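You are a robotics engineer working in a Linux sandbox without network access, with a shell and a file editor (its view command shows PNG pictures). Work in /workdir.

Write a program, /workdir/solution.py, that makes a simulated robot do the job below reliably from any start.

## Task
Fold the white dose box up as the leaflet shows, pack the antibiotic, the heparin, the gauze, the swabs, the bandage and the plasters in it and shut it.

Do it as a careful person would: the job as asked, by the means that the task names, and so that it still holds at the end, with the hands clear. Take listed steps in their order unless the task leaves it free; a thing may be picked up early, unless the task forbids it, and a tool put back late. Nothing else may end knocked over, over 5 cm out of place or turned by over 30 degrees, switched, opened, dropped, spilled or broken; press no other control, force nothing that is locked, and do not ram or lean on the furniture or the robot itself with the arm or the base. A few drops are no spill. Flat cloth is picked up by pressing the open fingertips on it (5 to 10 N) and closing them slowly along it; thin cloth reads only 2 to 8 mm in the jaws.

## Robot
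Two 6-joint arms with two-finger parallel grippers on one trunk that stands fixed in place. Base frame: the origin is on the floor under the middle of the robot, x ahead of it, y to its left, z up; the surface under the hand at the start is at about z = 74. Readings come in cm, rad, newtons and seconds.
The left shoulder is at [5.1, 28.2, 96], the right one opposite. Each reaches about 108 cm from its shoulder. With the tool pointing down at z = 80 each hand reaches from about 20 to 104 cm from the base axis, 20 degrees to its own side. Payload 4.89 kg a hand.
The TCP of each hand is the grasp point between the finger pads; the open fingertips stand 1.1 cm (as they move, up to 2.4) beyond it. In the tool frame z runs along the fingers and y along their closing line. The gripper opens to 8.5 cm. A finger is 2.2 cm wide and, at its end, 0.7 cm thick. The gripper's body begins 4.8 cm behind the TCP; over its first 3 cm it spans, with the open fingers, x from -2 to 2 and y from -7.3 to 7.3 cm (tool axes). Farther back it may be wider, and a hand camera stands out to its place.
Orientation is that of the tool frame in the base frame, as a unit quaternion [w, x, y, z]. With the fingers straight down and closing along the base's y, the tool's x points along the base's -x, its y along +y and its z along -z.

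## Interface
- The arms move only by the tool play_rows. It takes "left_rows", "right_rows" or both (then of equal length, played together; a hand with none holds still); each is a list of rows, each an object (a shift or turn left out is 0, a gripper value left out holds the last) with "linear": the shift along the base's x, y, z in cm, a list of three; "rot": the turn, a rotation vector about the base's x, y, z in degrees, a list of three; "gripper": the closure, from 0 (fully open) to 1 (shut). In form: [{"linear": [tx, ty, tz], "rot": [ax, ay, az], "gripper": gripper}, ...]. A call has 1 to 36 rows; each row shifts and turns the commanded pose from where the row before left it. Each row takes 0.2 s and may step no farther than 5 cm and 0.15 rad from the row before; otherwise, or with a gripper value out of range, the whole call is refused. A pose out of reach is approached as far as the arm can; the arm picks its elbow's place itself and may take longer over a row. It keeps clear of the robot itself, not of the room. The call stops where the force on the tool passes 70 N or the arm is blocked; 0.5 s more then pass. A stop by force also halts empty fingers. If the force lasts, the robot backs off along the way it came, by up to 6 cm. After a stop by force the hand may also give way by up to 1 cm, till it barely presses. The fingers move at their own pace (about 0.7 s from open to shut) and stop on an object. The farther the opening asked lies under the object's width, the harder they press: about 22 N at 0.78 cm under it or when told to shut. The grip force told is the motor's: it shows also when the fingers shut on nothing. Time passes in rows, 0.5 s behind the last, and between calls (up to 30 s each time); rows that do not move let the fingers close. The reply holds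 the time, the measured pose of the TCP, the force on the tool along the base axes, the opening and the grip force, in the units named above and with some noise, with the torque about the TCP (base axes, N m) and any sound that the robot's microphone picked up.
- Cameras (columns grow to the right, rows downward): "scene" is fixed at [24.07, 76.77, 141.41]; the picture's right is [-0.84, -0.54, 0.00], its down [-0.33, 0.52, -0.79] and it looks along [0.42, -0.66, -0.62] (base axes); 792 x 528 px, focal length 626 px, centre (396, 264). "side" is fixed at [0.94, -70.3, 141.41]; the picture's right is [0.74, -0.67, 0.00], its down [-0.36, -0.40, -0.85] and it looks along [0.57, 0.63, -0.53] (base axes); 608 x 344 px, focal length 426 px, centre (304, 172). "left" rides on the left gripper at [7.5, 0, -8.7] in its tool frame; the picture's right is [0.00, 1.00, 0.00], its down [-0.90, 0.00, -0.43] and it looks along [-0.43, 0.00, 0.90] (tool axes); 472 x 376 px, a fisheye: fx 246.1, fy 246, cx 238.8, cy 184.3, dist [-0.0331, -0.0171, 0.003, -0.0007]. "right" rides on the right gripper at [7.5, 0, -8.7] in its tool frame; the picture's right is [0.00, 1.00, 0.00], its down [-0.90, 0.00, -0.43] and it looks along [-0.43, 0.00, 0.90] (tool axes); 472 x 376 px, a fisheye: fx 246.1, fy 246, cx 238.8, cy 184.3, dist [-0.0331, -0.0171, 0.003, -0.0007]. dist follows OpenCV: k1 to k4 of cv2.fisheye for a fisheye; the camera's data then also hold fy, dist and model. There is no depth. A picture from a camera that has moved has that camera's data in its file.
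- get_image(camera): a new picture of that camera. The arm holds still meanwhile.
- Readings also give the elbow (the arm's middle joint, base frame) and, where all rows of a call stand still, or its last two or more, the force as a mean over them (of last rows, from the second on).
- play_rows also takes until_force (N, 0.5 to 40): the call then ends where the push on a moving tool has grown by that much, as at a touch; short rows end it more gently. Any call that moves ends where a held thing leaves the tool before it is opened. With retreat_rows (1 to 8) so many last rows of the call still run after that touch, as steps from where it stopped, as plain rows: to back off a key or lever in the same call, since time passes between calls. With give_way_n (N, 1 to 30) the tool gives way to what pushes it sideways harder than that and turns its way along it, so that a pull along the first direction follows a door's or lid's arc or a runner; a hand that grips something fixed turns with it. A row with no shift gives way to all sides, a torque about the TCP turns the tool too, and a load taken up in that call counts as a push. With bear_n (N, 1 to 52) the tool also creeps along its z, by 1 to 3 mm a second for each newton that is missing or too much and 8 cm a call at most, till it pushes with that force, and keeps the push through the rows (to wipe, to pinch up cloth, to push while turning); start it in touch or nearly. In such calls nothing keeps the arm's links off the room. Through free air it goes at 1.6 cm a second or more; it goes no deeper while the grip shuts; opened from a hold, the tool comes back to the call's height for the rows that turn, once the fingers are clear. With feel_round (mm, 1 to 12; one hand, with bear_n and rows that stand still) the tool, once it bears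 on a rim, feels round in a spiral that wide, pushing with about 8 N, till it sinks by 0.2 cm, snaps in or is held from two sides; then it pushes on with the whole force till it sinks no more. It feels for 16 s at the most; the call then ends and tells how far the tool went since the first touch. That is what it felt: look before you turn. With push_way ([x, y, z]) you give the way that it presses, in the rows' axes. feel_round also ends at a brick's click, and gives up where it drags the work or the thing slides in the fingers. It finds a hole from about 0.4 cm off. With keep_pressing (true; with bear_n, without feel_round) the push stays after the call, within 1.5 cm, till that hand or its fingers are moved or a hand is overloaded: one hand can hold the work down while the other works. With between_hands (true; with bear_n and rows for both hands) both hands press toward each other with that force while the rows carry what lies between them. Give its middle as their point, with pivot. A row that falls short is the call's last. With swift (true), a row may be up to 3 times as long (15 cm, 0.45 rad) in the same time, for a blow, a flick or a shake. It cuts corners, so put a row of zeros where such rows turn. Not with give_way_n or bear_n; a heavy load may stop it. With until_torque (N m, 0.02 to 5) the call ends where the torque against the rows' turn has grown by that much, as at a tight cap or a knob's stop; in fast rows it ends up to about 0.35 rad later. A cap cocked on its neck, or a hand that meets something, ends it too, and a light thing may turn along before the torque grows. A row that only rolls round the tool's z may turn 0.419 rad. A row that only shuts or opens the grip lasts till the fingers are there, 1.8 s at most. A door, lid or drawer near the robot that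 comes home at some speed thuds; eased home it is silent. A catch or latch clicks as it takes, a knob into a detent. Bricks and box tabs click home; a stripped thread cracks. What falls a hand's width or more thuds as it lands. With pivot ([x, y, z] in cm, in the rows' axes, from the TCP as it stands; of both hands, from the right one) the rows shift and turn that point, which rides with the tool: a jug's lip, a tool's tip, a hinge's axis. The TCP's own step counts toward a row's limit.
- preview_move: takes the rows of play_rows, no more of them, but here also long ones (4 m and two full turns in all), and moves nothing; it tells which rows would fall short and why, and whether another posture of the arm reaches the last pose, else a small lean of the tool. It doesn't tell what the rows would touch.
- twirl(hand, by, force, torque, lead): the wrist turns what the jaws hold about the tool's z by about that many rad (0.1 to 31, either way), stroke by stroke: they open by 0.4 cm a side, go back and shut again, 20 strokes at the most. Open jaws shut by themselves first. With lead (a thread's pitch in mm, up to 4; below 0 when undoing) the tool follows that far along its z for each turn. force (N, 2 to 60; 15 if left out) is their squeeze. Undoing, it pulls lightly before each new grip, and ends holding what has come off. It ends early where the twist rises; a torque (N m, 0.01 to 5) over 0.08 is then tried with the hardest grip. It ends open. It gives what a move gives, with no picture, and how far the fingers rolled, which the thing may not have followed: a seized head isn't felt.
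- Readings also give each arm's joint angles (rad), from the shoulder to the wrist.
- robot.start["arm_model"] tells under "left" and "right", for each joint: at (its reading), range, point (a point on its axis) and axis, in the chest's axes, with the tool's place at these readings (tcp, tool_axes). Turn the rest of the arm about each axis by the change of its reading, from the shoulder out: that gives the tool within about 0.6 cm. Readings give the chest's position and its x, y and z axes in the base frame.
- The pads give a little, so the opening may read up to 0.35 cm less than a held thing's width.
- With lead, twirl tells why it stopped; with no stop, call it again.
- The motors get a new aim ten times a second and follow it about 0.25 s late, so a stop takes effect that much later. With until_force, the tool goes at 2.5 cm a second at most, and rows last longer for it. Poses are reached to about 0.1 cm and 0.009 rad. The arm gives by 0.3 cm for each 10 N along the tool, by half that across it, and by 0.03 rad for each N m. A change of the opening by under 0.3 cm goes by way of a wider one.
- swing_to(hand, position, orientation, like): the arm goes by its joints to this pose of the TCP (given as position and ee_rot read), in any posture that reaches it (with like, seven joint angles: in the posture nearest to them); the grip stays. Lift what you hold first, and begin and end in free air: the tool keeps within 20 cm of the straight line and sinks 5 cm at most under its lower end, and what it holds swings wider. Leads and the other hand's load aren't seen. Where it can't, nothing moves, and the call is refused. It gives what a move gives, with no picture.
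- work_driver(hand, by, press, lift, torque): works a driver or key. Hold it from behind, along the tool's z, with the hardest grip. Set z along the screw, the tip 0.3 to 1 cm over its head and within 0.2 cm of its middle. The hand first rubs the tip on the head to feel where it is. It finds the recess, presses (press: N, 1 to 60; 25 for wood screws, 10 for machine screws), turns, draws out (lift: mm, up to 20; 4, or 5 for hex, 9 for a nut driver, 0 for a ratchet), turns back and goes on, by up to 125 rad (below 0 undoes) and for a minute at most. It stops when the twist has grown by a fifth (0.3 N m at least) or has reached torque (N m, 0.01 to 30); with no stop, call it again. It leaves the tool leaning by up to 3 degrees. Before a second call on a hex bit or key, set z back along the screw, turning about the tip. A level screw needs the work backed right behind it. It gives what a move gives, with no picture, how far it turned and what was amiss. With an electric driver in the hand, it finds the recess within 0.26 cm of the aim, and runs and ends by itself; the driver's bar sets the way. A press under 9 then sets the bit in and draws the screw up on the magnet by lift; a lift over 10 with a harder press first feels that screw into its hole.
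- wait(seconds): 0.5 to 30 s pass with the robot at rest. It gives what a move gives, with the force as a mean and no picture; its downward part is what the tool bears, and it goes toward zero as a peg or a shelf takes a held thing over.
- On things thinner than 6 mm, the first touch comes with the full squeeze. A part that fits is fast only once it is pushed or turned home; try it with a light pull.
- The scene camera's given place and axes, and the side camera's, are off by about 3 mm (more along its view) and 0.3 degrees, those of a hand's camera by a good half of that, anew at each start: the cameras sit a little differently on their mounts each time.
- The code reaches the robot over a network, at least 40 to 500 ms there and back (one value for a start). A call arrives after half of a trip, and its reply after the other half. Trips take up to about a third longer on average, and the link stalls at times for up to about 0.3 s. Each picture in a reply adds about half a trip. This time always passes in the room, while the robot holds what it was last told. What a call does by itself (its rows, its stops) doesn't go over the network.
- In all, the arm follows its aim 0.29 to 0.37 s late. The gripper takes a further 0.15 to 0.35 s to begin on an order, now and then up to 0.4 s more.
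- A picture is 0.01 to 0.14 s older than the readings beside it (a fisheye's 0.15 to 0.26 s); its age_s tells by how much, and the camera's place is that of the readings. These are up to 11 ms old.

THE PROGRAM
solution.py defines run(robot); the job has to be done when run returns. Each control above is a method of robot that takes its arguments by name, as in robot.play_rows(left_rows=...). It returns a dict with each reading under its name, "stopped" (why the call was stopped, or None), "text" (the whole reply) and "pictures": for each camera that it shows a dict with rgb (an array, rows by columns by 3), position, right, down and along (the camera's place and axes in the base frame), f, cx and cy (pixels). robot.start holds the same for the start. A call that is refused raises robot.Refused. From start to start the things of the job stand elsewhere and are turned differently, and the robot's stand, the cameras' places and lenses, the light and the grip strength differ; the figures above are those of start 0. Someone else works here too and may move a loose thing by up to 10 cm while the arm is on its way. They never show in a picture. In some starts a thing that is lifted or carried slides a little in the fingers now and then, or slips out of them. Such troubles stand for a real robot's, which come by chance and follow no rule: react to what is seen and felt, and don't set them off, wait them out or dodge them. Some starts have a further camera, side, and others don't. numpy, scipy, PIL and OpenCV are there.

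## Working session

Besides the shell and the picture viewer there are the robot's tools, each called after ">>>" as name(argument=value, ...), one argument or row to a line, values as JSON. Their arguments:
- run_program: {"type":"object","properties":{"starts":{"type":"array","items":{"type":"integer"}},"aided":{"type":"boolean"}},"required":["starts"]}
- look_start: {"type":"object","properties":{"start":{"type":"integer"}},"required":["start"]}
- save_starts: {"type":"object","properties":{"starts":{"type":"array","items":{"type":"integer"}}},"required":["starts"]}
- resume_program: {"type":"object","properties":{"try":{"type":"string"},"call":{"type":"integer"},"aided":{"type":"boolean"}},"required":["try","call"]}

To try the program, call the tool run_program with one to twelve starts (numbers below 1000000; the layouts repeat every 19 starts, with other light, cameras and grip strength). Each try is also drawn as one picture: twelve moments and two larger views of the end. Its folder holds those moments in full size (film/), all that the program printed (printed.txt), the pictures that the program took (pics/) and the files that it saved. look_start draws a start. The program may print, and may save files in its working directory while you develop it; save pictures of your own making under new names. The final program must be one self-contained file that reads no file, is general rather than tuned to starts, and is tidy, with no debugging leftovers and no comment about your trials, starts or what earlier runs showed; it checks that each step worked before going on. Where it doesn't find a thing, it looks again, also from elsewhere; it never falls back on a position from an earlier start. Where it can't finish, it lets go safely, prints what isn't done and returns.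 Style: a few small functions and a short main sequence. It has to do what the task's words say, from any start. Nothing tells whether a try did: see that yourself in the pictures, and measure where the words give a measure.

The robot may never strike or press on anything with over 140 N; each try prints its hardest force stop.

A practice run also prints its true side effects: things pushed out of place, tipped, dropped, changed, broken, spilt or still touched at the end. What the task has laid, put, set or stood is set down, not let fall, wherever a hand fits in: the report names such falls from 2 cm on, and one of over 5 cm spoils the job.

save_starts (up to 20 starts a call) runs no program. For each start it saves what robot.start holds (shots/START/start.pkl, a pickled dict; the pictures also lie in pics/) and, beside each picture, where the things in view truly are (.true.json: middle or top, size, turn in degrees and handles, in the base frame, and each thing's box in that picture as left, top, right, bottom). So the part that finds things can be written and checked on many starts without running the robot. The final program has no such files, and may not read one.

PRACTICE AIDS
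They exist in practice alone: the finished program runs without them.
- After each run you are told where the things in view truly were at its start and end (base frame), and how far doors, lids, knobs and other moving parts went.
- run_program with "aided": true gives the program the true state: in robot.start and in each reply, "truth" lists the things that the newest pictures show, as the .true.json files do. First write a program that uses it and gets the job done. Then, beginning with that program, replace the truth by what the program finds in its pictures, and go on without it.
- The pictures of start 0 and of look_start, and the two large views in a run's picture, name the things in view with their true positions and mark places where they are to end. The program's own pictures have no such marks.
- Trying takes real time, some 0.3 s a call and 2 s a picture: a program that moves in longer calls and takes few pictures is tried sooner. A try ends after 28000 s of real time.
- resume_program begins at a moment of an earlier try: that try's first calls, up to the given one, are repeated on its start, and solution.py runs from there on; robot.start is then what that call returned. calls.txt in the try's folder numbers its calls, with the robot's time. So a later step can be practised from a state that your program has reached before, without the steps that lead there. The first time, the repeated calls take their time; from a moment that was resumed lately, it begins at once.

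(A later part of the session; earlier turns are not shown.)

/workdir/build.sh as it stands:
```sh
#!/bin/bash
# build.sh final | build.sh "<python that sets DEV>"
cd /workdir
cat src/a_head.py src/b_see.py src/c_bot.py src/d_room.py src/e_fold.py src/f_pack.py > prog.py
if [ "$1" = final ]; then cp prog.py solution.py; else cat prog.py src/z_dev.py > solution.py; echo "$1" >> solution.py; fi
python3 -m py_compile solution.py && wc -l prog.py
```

```bash
cd /workdir
cp -r src src_059; ls runs/059_start202 | head; ls runs/059_start202/pics | head -5; ls runs/059_start202/pics | wc -l; head -c 1500 runs/059_start202/calls.txt; echo; tail -70 runs/059_start202/calls.txt | cut -c1-260
```

```text
calls.txt
film
film.png
pics
printed.txt
solution.py
000_left.json
000_left.png
000_right.json
000_right.png
000_scene.json
76
1 2.2 s play_rows
2 2.4 s get_image
3 2.8 s get_image
4 5.6 s play_rows
5 5.8 s get_image
6 6.1 s get_image
7 9.8 s play_rows
8 10.0 s get_image
9 10.2 s get_image
10 13.6 s play_rows
11 13.8 s get_image
12 14.0 s get_image
13 17.4 s play_rows
14 17.6 s get_image
15 17.8 s get_image
16 21.2 s play_rows
17 21.4 s get_image
18 21.7 s get_image
19 24.4 s play_rows
20 24.6 s get_image
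21 25.0 s get_image
22 28.8 s play_rows
23 30.5 s play_rows
24 31.6 s play_rows
25 33.6 s play_rows
26 36.9 s play_rows
27 39.0 s play_rows
28 41.0 s play_rows
29 43.3 s play_rows
30 43.5 s get_image
31 43.8 s get_image
32 46.6 s play_rows
33 46.8 s get_image
34 47.0 s get_image
35 49.8 s play_rows
36 53.7 s play_rows
37 56.9 s play_rows
38 59.4 s play_rows
39 63.2 s play_rows
40 63.4 s get_image
41 66.1 s play_rows
42 68.0 s play_rows
43 70.7 s play_rows
44 75.2 s play_rows
45 78.6 s play_rows
46 84.3 s wait
47 86.4 s play_rows
48 90.0 s play_rows
49 90.2 s get_image
50 94.0 s play_rows
51 94.2 s get_image
52 97.1 s play_rows
53 99.0 s play_rows
54 101.7 s play_rows
55 106.1 s play_rows
56 109.6 s play_rows
57 115.3 s wait
58 117.4 s play_rows
59 121.1 s play_rows
60 121.3 s get_image
61 125.0 s play_rows
62 125.3 s get_image
63 126.8 s play_rows
64 130.2 s play_rows
65 131.9 s play_rows
66 133.1 s play_rows
67 134.8 s play_rows
68 138.1 s play_rows
69 140.6 s play_rows
70 143.4 s play_rows
71 143.6 s get_image
72 150.4 s play_rows
73 154.2 s play_rows
74 156.3 s play_rows
75 158.3 s play_rows
76 1
100 225.1 s play_rows
101 228.1 s play_rows
102 229.6 s play_rows
103 233.1 s play_rows
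104 236.6 s play_rows
105 240.8 s play_rows
106 244.6 s play_rows
107 247.2 s play_rows
108 249.6 s play_rows
109 252.9 s play_rows
110 256.1 s play_rows
111 259.4 s play_rows
112 261.9 s play_rows
113 264.4 s play_rows
114 266.3 s play_rows
115 268.7 s play_rows
116 271.3 s play_rows
117 272.6 s play_rows
118 275.1 s play_rows
119 275.3 s get_image
120 279.1 s play_rows
121 281.3 s play_rows
122 283.6 s play_rows
123 285.8 s play_rows
124 288.1 s play_rows
125 290.4 s play_rows
126 291.6 s play_rows
127 292.9 s play_rows
128 294.6 s play_rows
129 295.9 s play_rows
130 298.7 s play_rows
131 298.9 s get_image
132 302.7 s play_rows
133 304.9 s play_rows
134 307.2 s play_rows
135 309.4 s play_rows
136 311.7 s play_rows
137 314.0 s play_rows
138 315.2 s play_rows
139 316.5 s play_rows
140 318.1 s play_rows
141 319.4 s play_rows
142 322.3 s play_rows
143 322.5 s get_image
144 326.3 s play_rows
145 328.6 s play_rows
146 330.8 s play_rows
147 333.1 s play_rows
148 335.3 s play_rows
149 337.6 s play_rows
150 338.8 s play_rows
151 340.1 s play_rows
152 341.9 s play_rows
153 343.2 s play_rows
154 346.0 s play_rows
155 346.2 s get_image
156 350.2 s play_rows
157 352.4 s play_rows
158 354.7 s play_rows
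159 357.0 s play_rows
160 359.2 s play_rows
161 361.5 s play_rows
162 362.8 s play_rows
163 364.1 s play_rows
164 365.7 s play_rows
165 367.8 s play_rows
166 370.0 s play_rows
167 373.2 s play_rows
168 375.0 s play_rows
169 379.5 s play_rows
```

View /workdir/runs/059_start707/film.png

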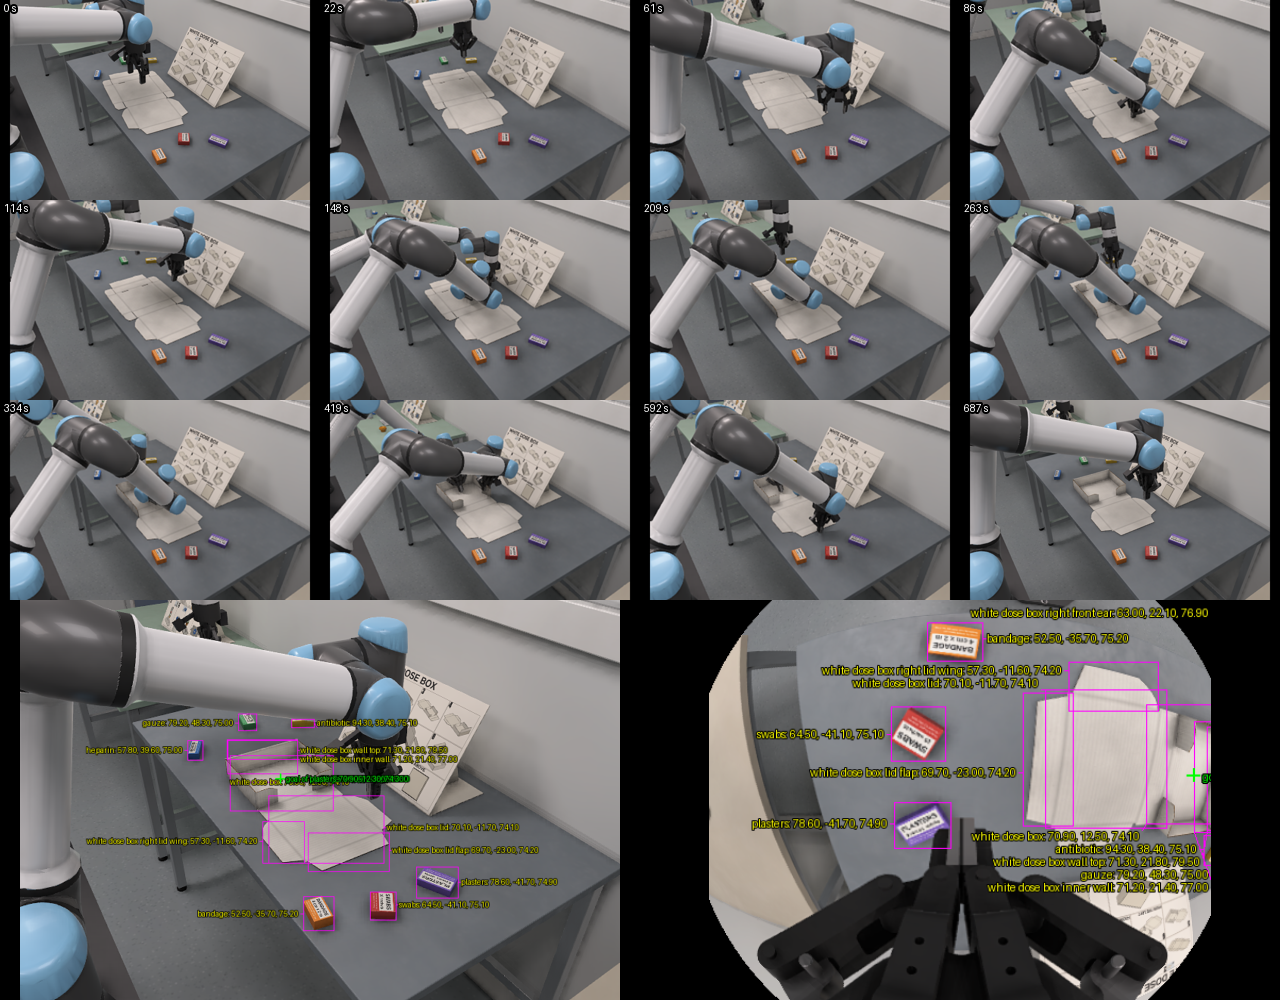

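```bash
cd /workdir && ./build.sh "DEV={'last':7}" && sed -n 1,400p runs/059_start707/calls.txt | awk '{printf "%s:%s%s ", $1, $2, ($4=="get_image"?"i":($4=="wait"?"w":""))}' | fold -w 220; ls runs/059_start707/pics | tr '\n' ' ' | sed 's/[0-9]*_[a-z]*.json//g' | fold -w 220
```

```text
1277 prog.py
1:2.1 2:2.5i 3:3.2i 4:6.2 5:6.7i 6:7.3i 7:11.7 8:12.1i 9:12.8i 10:16.4 11:16.9i 12:17.5i 13:21.2 14:21.6i 15:22.2i 16:25.8 17:26.2i 18:26.9i 19:30.0 20:30.4i 21:31.0i 22:34.5 23:37.0 24:37.4i 25:42.3 26:47.0 27:48.9 28:5
0.5 29:52.4 30:55.4 31:57.2 32:59.0 33:60.7 34:63.6 35:64.0i 36:64.6i 37:67.7 38:68.2i 39:68.8i 40:73.0 41:75.1 42:76.4 43:78.6 44:82.7 45:85.8 46:88.1 47:90.6 48:91.0i 49:91.7i 50:94.9 51:95.3i 52:96.0i 53:100.6 54:102.
4 55:103.7 56:105.9 57:108.2 58:111.3 59:113.6 60:116.2 61:116.6i 62:117.3i 63:121.2 64:121.7i 65:122.3i 66:125.5 67:129.6 68:133.0 69:135.7 70:139.6 71:140.0i 72:143.1 73:145.2 74:148.1 75:152.7 76:156.3 77:162.3w 78:16
4.7 79:168.5 80:168.9i 81:173.0 82:173.4i 83:176.8 84:178.8 85:181.7 86:186.3 87:189.9 88:195.9w 89:198.3 90:202.1 91:202.6i 92:206.7 93:207.2i 94:209.0 95:212.5 96:214.4 97:215.8 98:217.7 99:221.1 100:223.8 101:227.8 10
2:228.2i 103:235.4 104:239.2 105:241.8 106:244.2 107:244.6i 108:248.7 109:249.1i 110:256.1 111:260.3 112:262.6 113:264.8 114:265.3i 115:269.3 116:269.8i 117:274.2 118:276.3 119:279.1 120:284.2 121:286.9 122:289.3 123:293
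.2 124:296.0 125:299.2 126:300.9 127:304.6 128:307.0 129:311.4 130:315.3 131:318.3 132:320.9 133:324.4 134:327.8 135:331.2 136:333.9 137:336.6 138:338.7 139:341.3 140:344.0 141:345.5 142:348.1 143:348.6i 144:352.6 145:35
5.1 146:357.6 147:360.0 148:362.5 149:363.9 150:365.3 151:367.2 152:369.6 153:372.4 154:376.2 155:376.7i 156:380.9 157:384.3 158:387.0 159:388.8 160:389.3i 161:396.4 162:399.7 163:401.4 164:403.7 165:404.1i 166:408.2 167
:408.6i 168:415.8 169:419.1 170:420.5 171:422.1 172:424.3 173:424.8i 174:429.7 175:430.1i 176:434.1 177:436.3 178:438.4 179:443.9 180:448.5 181:450.1 182:451.9 183:453.3 184:461.6 185:463.8 186:466.8w 187:472.3 188:474.9
 189:475.4i 190:479.5 191:479.9i 192:483.8 193:486.1 194:488.1 195:493.6 196:498.4 197:500.0 198:501.4 199:502.9 200:511.1 201:513.3 202:516.2w 203:521.8 204:524.5 205:524.9i 206:529.0 207:529.4i 208:533.3 209:535.5 210:
537.6 211:543.0 212:547.7 213:549.4 214:551.0 215:552.5 216:560.7 217:562.8 218:565.7w 219:571.2 220:573.8 221:574.3i 222:578.3 223:578.7i 224:582.7 225:584.9 226:586.9 227:592.4 228:597.1 229:598.7 230:600.5 231:602.0 2
32:610.2 233:612.0 234:615.0w 235:620.5 236:623.1 237:623.5i 238:627.6 239:628.0i 240:631.9 241:634.1 242:636.1 243:641.6 244:646.2 245:648.0 246:649.4 247:650.9 248:659.1 249:661.2 250:664.1w 251:669.6 252:672.3 253:672
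.7i 254:676.7 255:677.1i 256:679.8 257:683.3 258:684.8 259:687.2  000_left.png  000_right.png  000_scene.png  000_side.png  002_left.png  003_right.png  006_left.png  007_right.png  010_left.png  011_right.png  013_left.png  015_right.png  017_left.png  018_right.png  021_left.png  02
2_right.png  025_left.png  026_right.png  030_right.png  045_left.png  046_right.png  049_left.png  050_right.png  062_left.png  064_right.png  066_left.png  067_right.png  079_left.png  080_right.png  083_left.png  084_
right.png  092_left.png  104_left.png  106_left.png  118_left.png  120_left.png  131_left.png  137_left.png  140_left.png  146_left.png  148_left.png  179_right.png  193_left.png  198_right.png  204_right.png  206_right.
png  213_right.png  215_right.png  231_right.png  233_right.png  248_right.png  251_right.png  266_right.png  268_right.png  283_right.png  286_right.png  301_right.png  303_right.png 
```

>>> run_program(
  starts=[202,707,1212],
  aided=true,
)

```text
start 202: the program ran to its end; ended at 306 s after 132 calls; force stops 1, the hardest at 70 N; side effects: none; picture: runs/060_start202/film.png
truly, at the start (base frame, cm): white dose box middle [77.0, 6.1, 74.1], turned 177.0 degrees; antibiotic middle [71.8, 40.4, 75.1], turned 114.0 degrees; white dose box inside top [77.0, 5.9, 74.3], turned 177.0 degrees; heparin middle [99.3, 32.1, 75.0], turned 180.0 degrees; gauze middle [88.4, 39.9, 75.0], turned 58.0 degrees; swabs middle [59.6, -37.7, 75.1], turned -25.0 degrees; bandage middle [70.2, -47.6, 75.2], turned 120.0 degrees; plasters middle [98.0, -35.4, 74.9], turned 117.0 degrees; white dose box lid flap middle [74.9, -29.3, 74.1], turned to 0.0 degrees (shut 90.0, open 0.0); white dose box right front ear middle [63.9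, 19.1, 74.1], turned to -0.0 degrees (shut 90.0, open 0.0); white dose box inner wall middle [78.0, 24.3, 74.1], turned to -0.0 degrees (shut 90.0, open 0.0); white dose box wall top middle [77.8, 21.4, 74.1], turned to -0.0 degrees (shut 90.0, open 0.0); white dose box front wall middle [77.7, 18.4, 74.1], turned to -0.0 degrees (shut 90.0, open 0.0); white dose box lid middle [75.6, -18.0, 74.1], turned to 0.0 degrees (shut 90.0, open 0.0); white dose box right lid wing middle [62.8, -17.6, 74.1], turned to 0.0 degrees (shut 90.0, open 0.0); white dose box right side middle [63.2, 6.9, 74.1], turned to 0.0 degrees (shut 90.0, open 0.0)
truly, at the end (base frame, cm): white dose box middle [71.0, 2.7, 74.1], turned -180.0 degrees; antibiotic middle [71.8, 40.4, 75.1], turned 114.0 degrees; white dose box inside top [71.0, 2.6, 74.3], turned -180.0 degrees; heparin middle [99.3, 32.1, 75.0], turned 180.0 degrees; gauze middle [88.4, 39.9, 75.0], turned 58.0 degrees; swabs middle [59.6, -37.7, 75.1], turned -25.0 degrees; bandage middle [70.2, -47.6, 75.2], turned 120.0 degrees; plasters middle [98.0, -35.4, 74.9], turned 117.0 degrees; white dose box lid flap middle [71.3, -32.7, 74.2], turned to 0.1 degrees (shut 90.0, open 0.0); white dose box inner wall middle [70.9, 21.0, 74.2], turned to -0.2 degrees (shut 90.0, open 0.0); white dose box wall top middle [70.9, 18.1, 74.2], turned to -0.2 degrees (shut 90.0, open 0.0); white dose box lid middle [71.2, -21.4, 74.1], turned to -0.0 degrees (shut 90.0, open 0.0); white dose box right lid wing middle [58.4, -21.8, 74.2], turned to 0.1 degrees (shut 90.0, open 0.0); white dose box front wall middle [70.9, 15.1, 74.2], turned to 0.2 degrees (shut 90.0, open 0.0); white dose box right front ear middle [62.4, 12.0, 77.2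], turned to 88.9 degrees (shut 90.0, open 0.0); white dose box left front ear middle [79.5, 12.1, 77.1], turned to 89.9 degrees (shut 90.0, open 0.0)
truly, parts that move: white dose box lid flap turns from 90 (shut) to 0 (open) degrees: 0 at the start, 0 to 0.2 on the way, 0.1 at the end; white dose box right front ear turns from 90 (shut) to 0 (open) degrees: -0 at the start, -16.7 to 163.4 on the way, 88.9 at the end; white dose box inner wall turns from 90 (shut) to 0 (open) degrees: -0 at the start, -0.2 to 8.5 on the way, -0.2 at the end; white dose box wall top turns from 90 (shut) to 0 (open) degrees: -0 at the start, -0.2 to 9.5 on the way, -0.2 at the end; white dose box front wall turns from 90 (shut) to 0 (open) degrees: -0 at the start, -0 to 13.7 on the way, 0.2 at the end; white dose box lid turns from 90 (shut) to 0 (open) degrees: 0 at the start, -0.4 to 0 on the way, -0 at the end; white dose box right lid wing turns from 90 (shut) to 0 (open) degrees: 0 at the start, 0 to 0.2 on the way, 0.1 at the end; white dose box right side turns from 90 (shut) to 0 (open) degrees: 0 at the start, 0 to 142.2 on the way, 82.7 at the end
Stopped: the inner wall does not come up. Not done: fold the front wall and roll it in; fold the back ears in; fold the back wall up.

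start 707: the program ran to its end; ended at 485 s after 192 calls; force stops 0; side effects: dose box is still touched; picture: runs/060_start707/film.png
truly, at the start (base frame, cm): white dose box middle [70.7, 14.8, 74.1], turned 171.0 degrees; antibiotic middle [94.3, 38.4, 75.1], turned 157.0 degrees; white dose box inside top [70.7, 14.6, 74.3], turned 171.0 degrees; heparin middle [57.8, 39.6, 75.0], turned 60.0 degrees; gauze middle [79.2, 48.3, 75.0], turned -103.0 degrees; swabs middle [66.9, -32.9, 75.1], turned -126.0 degrees; bandage middle [52.5, -35.7, 75.2], turned -101.0 degrees; plasters middle [78.6, -41.7, 74.9], turned 116.0 degrees; white dose box right front ear middle [59.1, 29.1, 74.1], turned to -0.0 degrees (shut 90.0, open 0.0); white dose box wall top middle [73.2, 29.9, 74.1], turned to -0.0 degrees (shut 90.0, open 0.0); white dose box front wall middle [72.8, 26.9, 74.1], turned to -0.0 degrees (shut 90.0, open 0.0); white dose box inner wall middle [73.7, 32.8, 74.1], turned to -0.0 degrees (shut 90.0, open 0.0); white dose box right side middle [57.1, 17.0, 74.1], turned to 0.0 degrees (shut 90.0, open 0.0); white dose box lid flap middle [65.0, -20.2, 74.1], turned to 0.0 degrees (shut 90.0, open 0.0); white dose box right lid wing middle [54.1, -7.3, 74.1], turned to 0.0 degrees (shut 90.0, open 0.0); white dose box left front ear middle [86.4, 24.6, 74.1], turned to -0.0 degrees (shut 90.0, open 0.0)
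truly, at the end (base frame, cm): white dose box middle [70.8, 7.1, 74.1], turned 179.0 degrees; antibiotic middle [94.3, 38.4, 75.1], turned 157.0 degrees; white dose box inside top [70.8, 6.9, 74.3], turned 179.0 degrees; heparin middle [57.8, 39.6, 75.0], turned 60.0 degrees; gauze middle [79.2, 48.3, 75.0], turned -103.0 degrees; swabs middle [64.0, -41.0, 75.1], turned -126.0 degrees; bandage middle [52.5, -35.7, 75.2], turned -101.0 degrees; plasters middle [78.6, -41.7, 74.9], turned 116.0 degrees; white dose box inner wall middle [71.0, 16.1, 77.0], turned to 101.4 degrees (shut 90.0, open 0.0); white dose box front wall middle [71.0, 16.8, 76.8], turned to 89.6 degrees (shut 90.0, open 0.0); white dose box wall top middle [71.0, 16.4, 79.5], turned to 77.7 degrees (shut 90.0, open 0.0); white dose box left front ear middle [79.1, 16.3, 76.7], turned to 89.6 degrees (shut 90.0, open 0.0); white dose box right front ear middle [62.7, 16.6, 76.9], turned to 89.6 degrees (shut 90.0, open 0.0); white dose box left side middle [81.9, 6.9, 76.8], turned to 91.3 degrees (shut 90.0, open 0.0); white dose box right side middle [59.6, 7.3, 76.8], turned to 88.6 degrees (shut 90.0, open 0.0); white dose box lid middle [70.3, -17.0, 74.2], turned to -0.8 degrees (shut 90.0, open 0.0)
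truly, parts that move: white dose box right front ear turns from 90 (shut) to 0 (open) degrees: -0 at the start, -9.5 to 162.6 on the way, 89.6 at the end; white dose box wall top turns from 90 (shut) to 0 (open) degrees: -0 at the start, -0 to 80.2 on the way, 77.7 at the end; white dose box front wall turns from 90 (shut) to 0 (open) degrees: -0 at the start, -0.1 to 90.6 on the way, 89.6 at the end; white dose box inner wall turns from 90 (shut) to 0 (open) degrees: -0 at the start, -0 to 124.8 on the way, 101.4 at the end; white dose box right side turns from 90 (shut) to 0 (open) degrees: 0 at the start, 0 to 139.3 on the way, 88.6 at the end; white dose box lid flap turns from 90 (shut) to 0 (open) degrees: 0 at the start, 0 to 1.3 on the way, 1.3 at the end; white dose box right lid wing turns from 90 (shut) to 0 (open) degrees: 0 at the start, 0 to 0.3 on the way, 0.2 at the end; white dose box left front ear turns from 90 (shut) to 0 (open) degrees: -0 at the start, -18.7 to 162.5 on the way, 89.6 at the end
The box is folded, packed and shut.

start 1212: the program ran to its end; ended at 345 s after 174 calls; force stops 0; side effects: none; picture: runs/060_start1212/film.png
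truly, at the start (base frame, cm): white dose box middle [70.1, 15.9, 74.1], turned -176.0 degrees; antibiotic middle [62.2, 43.2, 75.1], turned -130.0 degrees; white dose box inside top [70.1, 15.8, 74.3], turned -176.0 degrees; heparin middle [47.9, 51.2, 75.0], turned -72.0 degrees; gauze middle [76.4, 48.6, 75.0], turned 15.0 degrees; swabs middle [47.9, -29.2, 75.1], turned -61.0 degrees; bandage middle [61.1, -43.3, 75.2], turned 94.0 degrees; plasters middle [85.6, -40.3, 74.9], turned 121.0 degrees; white dose box right lid wing middle [58.9, -9.3, 74.1], turned to 0.0 degrees (shut 90.0, open 0.0); white dose box inner wall middle [68.9, 34.1, 74.1], turned to -0.0 degrees (shut 90.0, open 0.0); white dose box wall top middle [69.1, 31.2, 74.1], turned to -0.0 degrees (shut 90.0, open 0.0); white dose box right front ear middle [55.5, 27.3, 74.1], turned to -0.0 degrees (shut 90.0, open 0.0); white dose box front wall middle [69.3, 28.2, 74.1], turned to -0.0 degrees (shut 90.0, open 0.0); white dose box lid flap middle [72.4, -19.5, 74.1], turned to 0.0 degrees (shut 90.0, open 0.0); white dose box lid middle [71.7, -8.1, 74.1], turned to 0.0 degrees (shut 90.0, open 0.0); white dose box right back ear middle [57.1, 2.8, 74.1], turned to 0.0 degrees (shut 90.0, open 0.0)
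truly, at the end (base frame, cm): white dose box middle [66.3, 13.5, 74.2], turned -180.0 degrees; antibiotic middle [62.2, 43.2, 75.1], turned -130.0 degrees; white dose box inside top [66.3, 13.3, 74.3], turned -180.0 degrees; heparin middle [47.9, 51.2, 75.0], turned -72.0 degrees; gauze middle [76.4, 48.6, 75.0], turned 15.0 degrees; swabs middle [47.9, -29.2, 75.1], turned -61.0 degrees; bandage middle [61.1, -43.3, 75.2], turned 94.0 degrees; plasters middle [85.6, -40.3, 74.9], turned 121.0 degrees; white dose box inner wall middle [66.2, 24.3, 80.5], turned to 37.0 degrees (shut 90.0, open 0.0); white dose box wall top middle [66.2, 26.4, 78.6], turned to 55.6 degrees (shut 90.0, open 0.0); white dose box lid flap middle [66.4, -22.0, 74.2], turned to 0.1 degrees (shut 90.0, open 0.0); white dose box front wall middle [66.2, 24.9, 76.2], turned to 50.4 degrees (shut 90.0, open 0.0); white dose box right front ear middle [57.6, 22.9, 77.2], turned to 87.7 degrees (shut 90.0, open 0.0); white dose box left front ear middle [74.8, 22.9, 77.1], turned to 88.8 degrees (shut 90.0, open 0.0); white dose box lid middle [66.3, -10.6, 74.1], turned to 0.0 degrees (shut 90.0, open 0.0); white dose box right lid wing middle [53.5, -11.0, 74.2], turned to 0.1 degrees (shut 90.0, open 0.0)
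truly, parts that move: white dose box right lid wing turns from 90 (shut) to 0 (open) degrees: 0 at the start, 0 to 0.2 on the way, 0.1 at the end; white dose box inner wall turns from 90 (shut) to 0 (open) degrees: -0 at the start, -0 to 65.7 on the way, 37 at the end; white dose box wall top turns from 90 (shut) to 0 (open) degrees: -0 at the start, -0 to 101.6 on the way, 55.6 at the end; white dose box right front ear turns from 90 (shut) to 0 (open) degrees: -0 at the start, -10.6 to 161.7 on the way, 87.7 at the end; white dose box front wall turns from 90 (shut) to 0 (open) degrees: -0 at the start, -0.1 to 90.2 on the way, 50.4 at the end; white dose box lid flap turns from 90 (shut) to 0 (open) degrees: 0 at the start, 0 to 0.2 on the way, 0.1 at the end; white dose box lid turns from 90 (shut) to 0 (open) degrees: 0 at the start, -0.5 to 0 on the way, 0 at the end; white dose box right back ear turns from 90 (shut) to 0 (open) degrees: 0 at the start, -10.6 to 0.1 on the way, -0.4 at the end
Stopped: the tabs do not click into their slots. Not done: fold the front wall and roll it in; fold the back ears in; fold the back wall up.
```

```bash
cd /workdir; for s in 202 1212; do echo "=== $s"; grep -E '^==|fit #' runs/060_start$s/log.txt | cut -c1-220; awk '/== fold the front wall/{p=1} p' runs/060_start$s/log.txt | head -42 | cut -c1-250; done
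```

```text
=== 202
== find the blank #0 
== make room #15 
== fold the sides up #34 {'left': [0.073, 0.082, -0.056, -0.001, -0.001, 0.0], 'right': [0.061, 0.215, -0.041, -0.002, -0.0, 0.003]}
   fit #40 locate:483 (70.4 5.9 -0.0) q0.94 err(0.14 -0.03 -0.0) 
   fit #51 locate:483 (70.4 5.9 0.1) q0.94 err(0.13 -0.04 -0.1) ls84 lbe-7 lfe-7
   fit #62 locate:483 (70.7 5.9 -0.2) q0.92 err(0.14 -0.11 0.1) ls84 rs83 rbe-4 lbe-7 rfe-4
== fold the front ears in #62 
   fit #71 locate:483 (70.8 5.8 -0.0) q0.98 err(0.17 -0.16 0.0) ls84 lbe-7 rbe-4 rs83
   fit #78 locate:483 (70.9 5.9 -0.2) q0.96 err(0.12 -0.07 0.1) ls84 lbe-7 rbe-4 rs83 rfe89
   fit #85 locate:483 (71.0 6.0 -0.0) q0.94 err(0.06 -0.00 -0.1) ls84 lbe-7 rbe-4 rs83 rfe89
   fit #92 locate:483 (71.0 6.0 0.1) q0.96 err(0.08 -0.02 -0.0) ls84 lbe-7 rbe-4 rs83 lfe90 rfe89
== fold the front wall and roll it in #92 
== fold the front wall and roll it in #92 
#93 201.9 pry:885 l(-0.43 22.80 0.51) F(-1.0 0.1 -0.1) o0.00 | err(0.08 -0.02 -0.2) iw1 ls84 lbe-7 rbe-4 rs83 
#94 203.8 pry:886.bear5 l(-0.48 22.80 0.01) F(-1.7 0.4 6.8) o0.00 | err(0.08 -0.02 -0.2) iw1 ls84 lbe-7 rbe-4 rs83 
#95 206.5 pry:890.bear16 l(-0.38 21.54 0.01) F(-0.6 9.8 6.0) o0.00 | err(0.08 0.28 0.0) ls84 lbe-7 rs83 rbe-4 
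#96 211.3 pry:893 l(-0.52 19.23 4.09) F(0.3 4.7 -0.2) o0.00 | err(0.10 1.78 -0.7) iw8 wt10 fw14 ls84 rs83 lbe-7 rfe89 
#97 213.8 curl_inner_wall:1004 l(0.05 22.01 1.28) F(0.6 0.2 0.9) o0.00 | err(0.10 1.68 -0.6) ls84 rs83 lbe-7 rbe-4 
#98 216.1 curl_inner_wall:1005.bear6 l(-0.02 20.76 1.31) F(-0.8 -0.3 1.1) o0.00 | err(0.10 1.68 -0.6) ls84 rs83 lbe-7 rbe-4 
#99 219.8 curl_inner_wall:1007 l(0.01 14.54 3.38) F(-0.3 -0.1 -0.4) o0.00 | err(0.10 1.68 -0.6) lfe90 rfe89 ls84 rs83 
#100 222.4 curl_inner_wall:1009 l(-0.06 20.02 7.99) F(0.2 -0.8 -0.1) o0.00 | err(0.10 1.68 -0.6) ls84 rs83 lbe-7 rbe-4 
#101 225.5 raise_front_wall:1018 l(-0.01 16.54 1.99) F(0.5 0.2 0.5) o3.48 | err(0.10 1.68 -0.6) ls84 rs83 lfe90 rfe89 
#102 227.1 raise_front_wall:1019 l(0.08 16.56 1.87) F(0.3 -0.1 -0.4) o0.00 | err(0.10 1.68 -0.6) ls84 rs83 lfe90 rfe89 
#103 231.1 raise_front_wall:1021 l(-0.10 20.93 9.16) F(-0.7 0.1 0.5) o3.49 | err(0.10 1.68 -0.6) ls84 rs83 lbe-7 rbe-4 
#104 232.8 pry:885 l(-0.71 22.73 0.27) F(-0.2 0.6 -0.2) o0.02 | err(0.10 1.68 -0.6) ls84 rs83 lbe-7 rbe-4 
#105 234.7 pry:886.bear5 l(-0.74 22.71 0.02) F(-0.7 0.4 4.9) o0.02 | err(0.10 1.68 -0.6) ls84 rs83 lbe-7 rbe-4 
#106 237.4 pry:890.bear17 l(-0.69 20.71 0.02) F(-0.8 3.3 4.8) o0.02 | err(0.10 1.68 -0.6) ls84 rs83 lbe-7 rbe-4 
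#107 242.3 pry:893 l(-0.78 18.45 4.18) F(-0.6 -0.6 -1.0) o0.02 | err(0.10 1.68 -0.6) ls84 rs83 rfe89 lbe-7 
#108 243.9 curl_inner_wall:1001 l(-0.64 21.51 6.19) F(-0.6 0.3 0.0) o0.02 | err(0.10 1.68 -0.6) ls84 rs83 lbe-7 rbe-4 
#109 245.6 pry:885 l(-0.64 22.61 0.62) F(0.3 0.1 -0.1) o0.02 | err(0.10 1.68 -0.6) ls84 rs83 lbe-7 rbe-4 
#110 247.5 pry:886.bear5 l(-0.67 22.61 0.01) F(-1.5 0.0 8.4) o0.02 | err(0.10 1.68 -0.6) ls84 rs83 lbe-7 rbe-4 
#111 250.2 pry:890.bear18 l(-0.60 20.70 0.00) F(0.5 3.5 5.8) o0.02 | err(0.10 1.68 -0.6) ls84 rs83 lbe-7 rbe-4 
#112 255.1 pry:893 l(-0.59 18.39 4.13) F(-0.1 0.2 0.8) o0.02 | err(0.10 1.68 -0.6) ls84 rs83 rfe89 lbe-7 
#113 256.7 curl_inner_wall:1001 l(-0.78 21.28 6.04) F(0.2 -0.0 0.3) o0.02 | err(0.10 1.68 -0.6) ls84 rs83 lbe-7 rbe-4 
#114 258.4 pry:885 l(-0.47 22.55 0.43) F(-0.5 -0.6 0.6) o0.02 | err(0.10 1.68 -0.6) ls84 rs83 lbe-7 rbe-4 
#115 260.3 pry:886.bear5 l(-0.47 22.56 0.02) F(-1.5 0.1 6.5) o0.02 | err(0.10 1.68 -0.6) ls84 rs83 lbe-7 rbe-4 
#116 262.9 pry:890.bear20 l(-0.46 20.25 0.03) F(-0.1 3.9 7.4) o0.02 | err(0.10 1.68 -0.6) ls84 rs83 lbe-7 rbe-4 
#117 267.8 pry:893 l(-0.47 17.89 4.03) F(0.2 -0.2 0.1) o0.02 | err(0.09 1.88 -0.4) ls84 rs83 rfe89 lbe-7 
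#118 269.5 curl_inner_wall:1001 l(-0.41 20.98 6.18) F(0.1 0.4 -0.2) o0.02 | err(0.09 1.88 -0.4) ls84 rs83 lbe-7 rbe-4 
#119 271.2 pry:885 l(-0.77 22.60 0.36) F(-0.5 -0.9 0.0) o0.02 | err(0.09 1.88 -0.4) ls84 rs83 lbe-7 rbe-4 
#120 273.0 pry:886.bear5 l(-0.82 22.60 0.00) F(-1.1 0.2 4.9) o0.02 | err(0.09 1.88 -0.4) ls84 rs83 lbe-7 rbe-4 
#121 275.7 pry:890.bear22 l(-0.81 19.98 0.03) F(-1.2 7.3 6.1) o0.02 | err(0.09 1.88 -0.3) ls84 rs83 lbe-7 rbe-4 
#122 280.6 pry:893 l(-0.82 17.50 4.19) F(-0.0 -0.2 0.2) o0.02 | err(0.01 3.28 -0.4) ls84 rs83 rfe89 lbe-7 
#123 282.2 curl_inner_wall:1001 l(-0.78 20.28 6.17) F(0.2 0.2 0.0) o0.02 | err(0.01 3.28 -0.4) ls84 rs83 lbe-7 rbe-4 
#124 283.9 pry:885 l(-0.55 23.13 0.40) F(0.1 0.1 -0.7) o0.02 | err(0.01 3.28 -0.4) ls84 rs83 lbe-7 rbe-4 
#125 285.9 pry:886.bear5 l(-0.55 23.14 0.03) F(-1.0 0.4 6.8) o0.02 | err(0.01 3.28 -0.4) ls84 rs83 lbe-7 rbe-4 
#126 288.6 pry:890.bear18 l(-0.50 21.22 0.02) F(-1.1 3.8 7.4) o0.02 | err(0.01 3.28 -0.4) ls84 rs83 lbe-7 rbe-4 
#127 293.5 pry:893 l(-0.64 18.92 4.11) F(0.3 0.7 -0.3) o0.02 | err(0.01 3.28 -0.4) ls84 rs83 lbe-7 rfe89 
#128 295.1 curl_inner_wall:1001 l(-0.45 21.99 6.13) F(-0.3 -0.7 0.6) o0.02 | err(-0.00 3.28 -0.3) ls84 rs83 lbe-7 rbe-4 lfe90 
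FAILED the inner wall does not come up
#129 297.0 park:474.rise l(-0.51 21.77 22.04) F(-1.0 0.0 0.3) o0.02 | err(0.00 3.28 -0.3) ls84 rs83 lbe-7 rbe-4 lfe90 rfe89 
#130 300.3 park:475 l(-4.02 31.90 23.79) F(0.8 -0.0 0.7) o0.02 | err(0.00 3.28 -0.3) ls84 rs83 lbe-7 rbe-4 lfe90 rfe89 
#131 302.4 park:474.rise r(0.11 -4.95 21.95) F(0.9 0.1 0.2) o0.00 | err(0.00 3.28 -0.3) ls84 rs83 lfe90 rfe89 rbe-4 lbe-7 
#132 305.4 park:475 r(-3.89 -47.70 24.01) F(-0.3 -1.0 0.5) o0.00 | err(0.01 3.28 -0.4) rfe89 lfe90 
=== 1212
== find the blank #0 
== make room #15 
== fold the sides up #47 {'left': [-0.023, 0.08, 0.058, -0.002, -0.002, 0.0], 'right': [0.129, 0.312, -0.343, -0.002, 0.002, 0.004]}
   fit #53 locate:483 (65.9 10.2 0.8) q0.94 err(0.04 0.01 -0.0) 
   fit #64 locate:483 (66.0 10.2 0.8) q0.96 err(0.08 -0.02 0.0) ls83 lbe-7 lfe-7
   fit #75 locate:483 (66.4 10.1 0.8) q0.90 err(0.08 -0.07 0.0) ls83 rs81 lbe-7 lfe-7
== fold the front ears in #75 
   fit #84 locate:483 (66.1 10.2 1.0) q0.92 err(0.09 -0.09 0.1) lbe-7 ls83 rs81
   fit #91 locate:483 (66.1 10.2 1.0) q0.96 err(0.04 -0.09 0.1) lbe-7 ls83 rs81 rfe88
   fit #98 locate:483 (66.2 10.3 1.1) q0.96 err(0.06 0.00 -0.0) lbe-7 ls84 rs81 lfe89 rfe88
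== fold the front wall and roll it in #98 
   fit #124 locate:483 (66.2 11.2 1.1) q0.73 err(-0.07 0.11 -0.0) iw66 fw89 wt95 rfe90 lfe90 rs90 ls90
   fit #136 locate:483 (66.2 11.4 0.4) q0.73 err(0.05 0.16 0.1) iw64 fw89 wt96 rfe90 lfe90 rs90 ls90
   fit #148 locate:483 (66.3 11.4 0.2) q0.73 err(0.06 0.19 -0.0) iw64 fw89 wt96 rfe90 lfe90 rs90 ls90
   fit #160 locate:483 (66.3 11.4 0.1) q0.73 err(-0.01 0.13 -0.3) iw64 fw89 wt96 rfe90 lfe90 rs90 ls90
== fold the front wall and roll it in #98 
#99 187.0 pry:885 l(-0.78 22.65 0.59) F(-0.2 0.2 -0.4) o0.00 | err(0.06 0.00 -0.0) wt1 lbe-7 ls84 rs81 
#100 188.7 pry:886.bear5 l(-0.85 22.63 0.02) F(-2.2 -0.7 6.3) o0.00 | err(0.06 0.00 -0.0) wt1 lbe-7 ls84 rs81 
#101 191.1 pry:890.bear16 l(-0.74 21.80 0.02) F(-1.0 14.5 5.7) o0.00 | err(0.06 0.00 -0.0) wt1 lbe-7 ls84 rs81 
#102 195.8 pry:893 l(-0.77 19.43 4.26) F(0.9 7.1 4.5) o0.00 | err(-0.03 0.20 0.0) iw18 wt38 rfe88 lbe-7 ls84 
#103 198.9 curl_inner_wall:1004 l(-0.11 22.06 1.31) F(0.7 0.5 0.5) o0.00 | err(-0.03 0.20 0.0) iw4 wt15 lbe-7 ls84 rs81 
#104 201.0 curl_inner_wall:1005.bear6 l(-0.18 21.47 1.39) F(-1.4 5.4 1.7) o0.00 | err(-0.03 0.20 0.0) iw5 wt16 lbe-7 ls84 rs81 
#105 204.4 curl_inner_wall:1007 l(-0.21 15.16 3.54) F(0.9 1.2 2.4) o0.00 | err(-0.03 0.20 -0.1) iw14 wt102 rfe88 lfe89 lbe-7 ls84 
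#106 206.9 curl_inner_wall:1009 l(-0.06 19.69 7.94) F(-0.5 -0.3 0.7) o0.00 | err(-0.03 0.20 -0.0) iw6 wt52 lbe-7 ls84 rs81 
#107 210.6 raise_front_wall:1018 l(0.11 16.56 2.02) F(0.8 -0.2 0.0) o3.48 | err(-0.03 0.20 -0.1) iw6 wt52 lfe89 rfe88 lbe-7 ls84 
#108 211.8 raise_front_wall:1019 l(-0.06 16.16 2.22) F(1.3 -10.6 5.0) o0.27 | err(-0.04 0.10 -0.1) iw11 wt49 rfe88 lfe89 lbe-7 ls84 
#109 215.1 raise_front_wall:1023 l(-0.04 14.55 5.07) F(0.2 -12.3 -7.4) o0.27 | err(-0.04 0.00 -0.1) iw9 wt52 fw27 rfe88 lfe89 lbe-7 ls84 
#110 218.4 raise_front_wall:1025 l(-0.03 14.93 10.31) F(0.3 0.5 -0.2) o3.47 | err(-0.04 0.00 -0.1) iw6 wt52 fw19 lbe-7 ls84 rs81 
#111 222.5 raise_front_wall:1027 l(0.08 17.57 1.49) F(0.1 0.2 -0.2) o0.01 | err(-0.04 0.00 -0.2) iw6 wt52 fw19 lfe89 rfe88 lbe-7 ls84 
#112 226.0 raise_front_wall:1029 l(-0.11 10.81 5.01) F(-0.1 2.9 -1.9) o0.01 | err(-0.04 0.00 -0.1) wt51 iw5 fw90 rfe97 lfe95 lbe-7 ls84 
#113 228.4 roll_inner_wall:1041 l(-0.05 6.86 7.51) F(0.3 2.1 2.6) o0.01 | err(-0.04 0.00 -0.1) iw8 wt61 fw89 rfe97 lfe95 lbe-7 ls84 
#114 230.7 roll_inner_wall:1043 l(-0.05 5.48 4.46) F(1.7 -0.3 3.2) o0.01 | err(-0.04 0.00 -0.1) iw22 wt90 fw89 rfe92 lfe92 lbe-7 ls89 
#115 233.7 roll_inner_wall:1046.bear10 l(-0.03 5.77 3.67) F(1.6 -1.2 8.7) o0.01 | err(-0.04 0.00 -0.1) iw30 wt98 fw89 rfe91 lfe91 lbe-7 ls90 
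#116 236.8 roll_inner_wall:1046.bear16 l(-0.09 6.33 1.29) F(-0.6 -4.6 5.2) o0.01 | err(-0.04 0.00 -0.1) iw62 fw89 wt97 rfe90 lfe90 lbe-7 rs90 
#117 239.0 roll_inner_wall:1051.bear12 l(-0.11 6.40 1.29) F(1.2 -10.2 2.7) o0.01 | err(-0.04 0.00 -0.2) iw63 fw89 wt97 rfe90 lfe90 lbe-7 ls90 
#118 241.3 roll_inner_wall:1052.bear18 l(-0.10 6.49 1.30) F(2.0 -18.7 1.6) o0.01 | err(-0.04 -0.10 -0.1) iw64 fw89 wt96 rfe90 lfe90 lbe-7 ls90 
#119 242.9 roll_inner_wall:1053.bear16 l(-0.09 6.54 1.29) F(-0.3 -15.8 11.1) o0.01 | err(-0.04 -0.10 -0.2) iw65 fw89 wt96 rfe90 lfe90 lbe-7 ls90 
#120 245.2 roll_inner_wall:1054.hold_down25 l(0.00 6.32 0.64) F(-1.6 -19.9 20.9) o0.01 | err(-0.04 -0.10 -0.1) iw66 fw89 wt95 rfe90 lfe90 lbe-7 rs90 
#121 247.5 locate:480.rise r(0.14 -5.08 9.78) F(-0.3 -0.4 -0.5) o0.01 | err(-0.15 -0.79 -0.1) iw66 fw89 wt95 rfe90 lfe90 rs90 ls90 
#122 248.6 locate:480.rise r(0.21 -5.06 12.05) F(0.2 -0.4 0.3) o0.01 | err(-0.15 -0.79 -0.1) iw66 fw89 wt95 rfe90 lfe90 rs90 ls90 
#123 250.8 locate:482.look r(2.75 -23.85 18.79) F(-0.8 0.0 -0.6) o0.01 | err(-0.15 -0.79 -0.1) iw66 fw89 wt95 rfe90 lfe90 rs90 ls90 
   fit #124 locate:483 (66.2 11.2 1.1) q0.73 err(-0.07 0.11 -0.0) iw66 fw89 wt95 rfe90 lfe90 rs90 ls90
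#125 254.4 seat_tabs:1064 r(-9.18 8.77 7.49) F(0.5 -0.6 -0.6) o0.01 | err(-0.07 0.11 -0.0) iw66 fw89 wt95 rfe90 lfe90 rs90 ls90 
#126 256.5 seat_tabs:1066.bear8 r(-9.15 8.77 6.19) F(0.2 -0.2 8.0) o0.01 | err(-0.07 0.11 -0.0) iw65 fw89 wt95 rfe90 lfe90 rs90 ls90 
#127 258.6 seat_tabs:1066.bear16 r(-9.15 8.73 6.07) F(-1.4 -2.5 15.2) o0.01 | err(-0.07 0.11 -0.0) iw65 fw89 wt96 rfe90 lfe90 rs90 ls90 
#128 260.6 seat_tabs:1066.bear26 r(-9.10 8.53 5.65) F(-0.5 -8.5 26.1) o0.01 | err(0.03 0.01 0.4) iw64 fw89 wt96 rfe90 lfe90 rs90 ls90 
#129 262.7 seat_tabs:1066.bear36 r(-9.09 8.55 5.64) F(-2.6 -11.2 36.3) o0.01 | err(0.03 0.01 0.6) iw64 fw89 wt96 rfe90 lfe90 rs90 ls90 
#130 264.7 seat_tabs:1066.bear44 r(-9.09 8.58 5.64) F(-2.6 -12.9 42.8) o0.01 | err(0.03 0.01 0.8) iw64 fw89 wt97 rfe90 lfe90 rs90 ls90 
#131 265.8 seat_tabs:1069.rise r(-9.16 8.79 6.58) F(-0.1 0.1 -0.6) o0.01 | err(0.03 0.01 0.8) iw64 fw89 wt96 rfe90 lfe90 rs90 ls90 
#132 266.8 seat_tabs:1069.rise r(-9.11 8.70 9.11) F(0.3 0.2 -0.2) o0.01 | err(0.03 0.01 0.8) iw64 fw89 wt96 rfe90 lfe90 rs90 ls90 
#133 268.3 seat_tabs:1070 r(-13.07 0.03 9.94) F(-0.4 -0.3 0.3) o0.01 | err(0.03 0.01 0.9) iw64 fw89 wt96 rfe90 lfe90 rs90 ls90 
#134 269.3 locate:480.rise r(-13.05 0.02 12.05) F(-0.3 0.2 0.1) o0.01 | err(0.03 0.01 0.9) iw64 fw89 wt96 rfe90 lfe90 rs90 ls90 
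#135 272.0 locate:482.look r(2.43 -23.87 18.93) F(-0.3 -0.2 0.3) o0.01 | err(0.03 0.01 0.8) iw64 fw89 wt96 rfe90 lfe90 rs90 ls90 
   fit #136 locate:483 (66.2 11.4 0.4) q0.73 err(0.05 0.16 0.1) iw64 fw89 wt96 rfe90 lfe90 rs90 ls90
#137 275.6 seat_tabs:1064 r(-8.90 8.71 7.34) F(0.3 0.3 0.3) o0.01 | err(0.05 0.16 0.1) iw64 fw89 wt96 rfe90 lfe90 rs90 ls90 
#138 277.7 seat_tabs:1066.bear8 r(-8.87 8.71 6.18) F(0.2 0.9 7.5) o0.01 | err(0.05 0.16 0.1) iw64 fw89 wt96 rfe90 lfe90 rs90 ls90 
#139 279.7 seat_tabs:1066.bear16 r(-8.82 8.46 5.84) F(-1.4 -8.1 12.5) o0.01 | err(0.05 0.16 0.1) iw64 fw89 wt96 rfe90 lfe90 rs90 ls90 
```

```bash
cd /workdir && python3 - <<'P'
import glob,re
for f in sorted(glob.glob('runs/0[456]*_start*/log.txt')):
    L=open(f).read().split('\n')
    try: i=[k for k,l in enumerate(L) if l.startswith('== fold the front wall')][0]
    except IndexError: continue
    S=L[i+1:i+9]
    if 'pry' not in S[0]: continue
    def ang(l): return ' '.join(re.findall(r'\b(?:iw|wt|fw)-?\d+',l))
    def pf(l):
        m=re.search(r'l\((\S+) (\S+) (\S+)\) F\((\S+) (\S+) (\S+)\)',l); return m and 'v%s z%s Fv%s Fz%s'%(m[2],m[3],m[5],m[6])
    def e(l):
        m=re.search(r'err\((\S+) (\S+) (\S+)\)',l); return m and m[2]
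    def t(l): return float(l.split()[1])
    try: print(f.split('/')[1][:14].ljust(14), 'pre',ang(S[0]).ljust(8),'e',e(S[0]),'| dt%.1f'%(t(S[2])-t(S[1])), pf(S[2]),'e',e(S[2]),'| dt%.1f'%(t(S[3])-t(S[2])), pf(S[3]), 'e',e(S[3]), ang(S[3]),'|',ang(S[6]),'|',ang(S[7]))
    except Exception as x: print(f,x)
P
```

```text
051_start10    pre          e 0.10 | dt2.6 v21.78 z0.02 Fv13.0 Fz7.2 e 0.10 | dt4.7 v19.41 z4.46 Fv11.1 Fz9.1 e 0.20 iw40 wt17 | iw110 wt12 | iw57 wt4 fw1
051_start11    pre          e -0.15 | dt2.6 v21.94 z0.04 Fv15.1 Fz6.0 e -0.15 | dt4.8 v19.50 z4.54 Fv10.7 Fz8.8 e 0.05 iw43 wt15 | iw111 wt11 | iw57 wt4
051_start12    pre          e -0.09 | dt2.6 v21.93 z0.04 Fv15.4 Fz7.7 e -0.09 | dt4.8 v19.52 z4.43 Fv12.1 Fz12.4 e 0.11 iw42 wt15 | iw111 wt11 | iw58 wt4
051_start13    pre          e -0.16 | dt2.8 v21.99 z0.01 Fv15.3 Fz6.0 e -0.16 | dt5.0 v19.66 z4.51 Fv10.9 Fz8.8 e -0.06 iw35 wt21 | iw106 wt17 | iw55 wt8
051_start8     pre          e -0.08 | dt2.7 v21.87 z0.02 Fv16.7 Fz7.0 e -0.08 | dt4.8 v19.36 z4.57 Fv11.9 Fz9.1 e 0.12 iw41 wt17 | iw111 wt13 | iw57 wt5 fw1
051_start9     pre          e 0.05 | dt2.7 v21.77 z0.01 Fv14.1 Fz8.8 e 0.05 | dt5.0 v19.31 z4.52 Fv11.1 Fz8.3 e 0.25 iw42 wt16 | iw111 wt12 | iw58 wt4
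057_start0     pre          e 0.05 | dt2.6 v21.78 z0.03 Fv15.4 Fz7.6 e 0.05 | dt4.8 v19.28 z4.29 Fv7.8 Fz5.5 e 0.24 iw41 wt18 | iw110 wt13 | iw57 wt6 fw1
057_start14    pre          e -0.10 | dt2.6 v21.94 z0.04 Fv14.8 Fz7.1 e -0.10 | dt4.7 v19.55 z4.51 Fv10.9 Fz8.5 e 0.00 iw37 wt19 | iw108 wt15 | iw56 wt7
057_start15    pre          e -0.07 | dt2.8 v21.89 z0.03 Fv13.5 Fz6.9 e -0.07 | dt5.1 v19.49 z4.57 Fv11.7 Fz10.6 e 0.13 iw33 wt24 | iw102 wt19 | iw54 wt9
057_start17    pre          e 0.12 | dt2.8 v21.74 z0.02 Fv11.8 Fz6.0 e 0.12 | dt5.0 v19.32 z4.28 Fv7.0 Fz3.9 e 0.22 iw35 wt23 | iw104 wt19 | iw54 wt9
057_start18    pre          e 0.01 | dt3.0 v21.82 z0.03 Fv14.7 Fz5.2 e 0.01 | dt5.0 v19.33 z4.55 Fv10.5 Fz6.9 e 0.22 iw39 wt18 | iw109 wt14 | iw56 wt6
057_start8     pre          e -0.06 | dt2.6 v21.86 z0.04 Fv17.0 Fz8.3 e -0.07 | dt4.9 v19.45 z4.55 Fv11.9 Fz10.3 e 0.13 iw36 wt21 | iw107 wt16 | iw55 wt7
058_start1     pre          e 0.06 | dt2.7 v21.79 z0.05 Fv14.1 Fz7.0 e 0.06 | dt4.9 v19.56 z4.46 Fv10.5 Fz7.4 e 0.16 iw27 wt28 | iw99 wt24 | iw51 wt11
058_start16    pre          e -0.06 | dt2.6 v21.89 z0.03 Fv16.8 Fz6.4 e -0.06 | dt4.7 v19.39 z4.57 Fv11.5 Fz9.4 e 0.14 iw39 wt19 | iw108 wt15 | iw56 wt7
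058_start2     pre          e 0.13 | dt2.5 v21.74 z0.03 Fv13.3 Fz6.7 e 0.13 | dt4.7 v19.33 z4.49 Fv10.2 Fz7.9 e 0.23 iw38 wt19 | iw108 wt14 | iw55 wt6
058_start3     pre          e 0.08 | dt2.4 v21.77 z0.01 Fv15.6 Fz6.1 e 0.08 | dt4.7 v19.29 z4.51 Fv11.0 Fz8.6 e 0.28 iw43 wt15 | iw110 wt11 | iw56 wt3
058_start5     pre          e -0.16 | dt2.5 v21.99 z0.02 Fv15.5 Fz6.6 e -0.16 | dt4.8 v19.61 z4.51 Fv10.9 Fz9.4 e -0.06 iw38 wt19 | iw108 wt14 | iw55 wt6
058_start6     pre          e 0.05 | dt2.4 v21.77 z0.03 Fv17.1 Fz7.2 e 0.05 | dt4.6 v19.29 z4.53 Fv9.5 Fz9.0 e 0.15 iw44 wt14 | iw113 wt10 | iw58 wt3
060_start1212  pre wt1      e 0.00 | dt2.4 v21.80 z0.02 Fv14.5 Fz5.7 e 0.00 | dt4.7 v19.43 z4.26 Fv7.1 Fz4.5 e 0.20 iw18 wt38 | iw14 wt102 | iw6 wt52
060_start202   pre iw1      e -0.02 | dt2.7 v21.54 z0.01 Fv9.8 Fz6.0 e 0.28 | dt4.8 v19.23 z4.09 Fv4.7 Fz-0.2 e 1.78 iw8 wt10 fw14 |  | 
060_start707   pre          e -0.12 | dt2.9 v22.01 z0.04 Fv17.2 Fz7.9 e -0.12 | dt5.0 v19.62 z4.54 Fv10.6 Fz9.1 e -0.02 iw33 wt23 | iw104 wt19 | iw54 wt9
```

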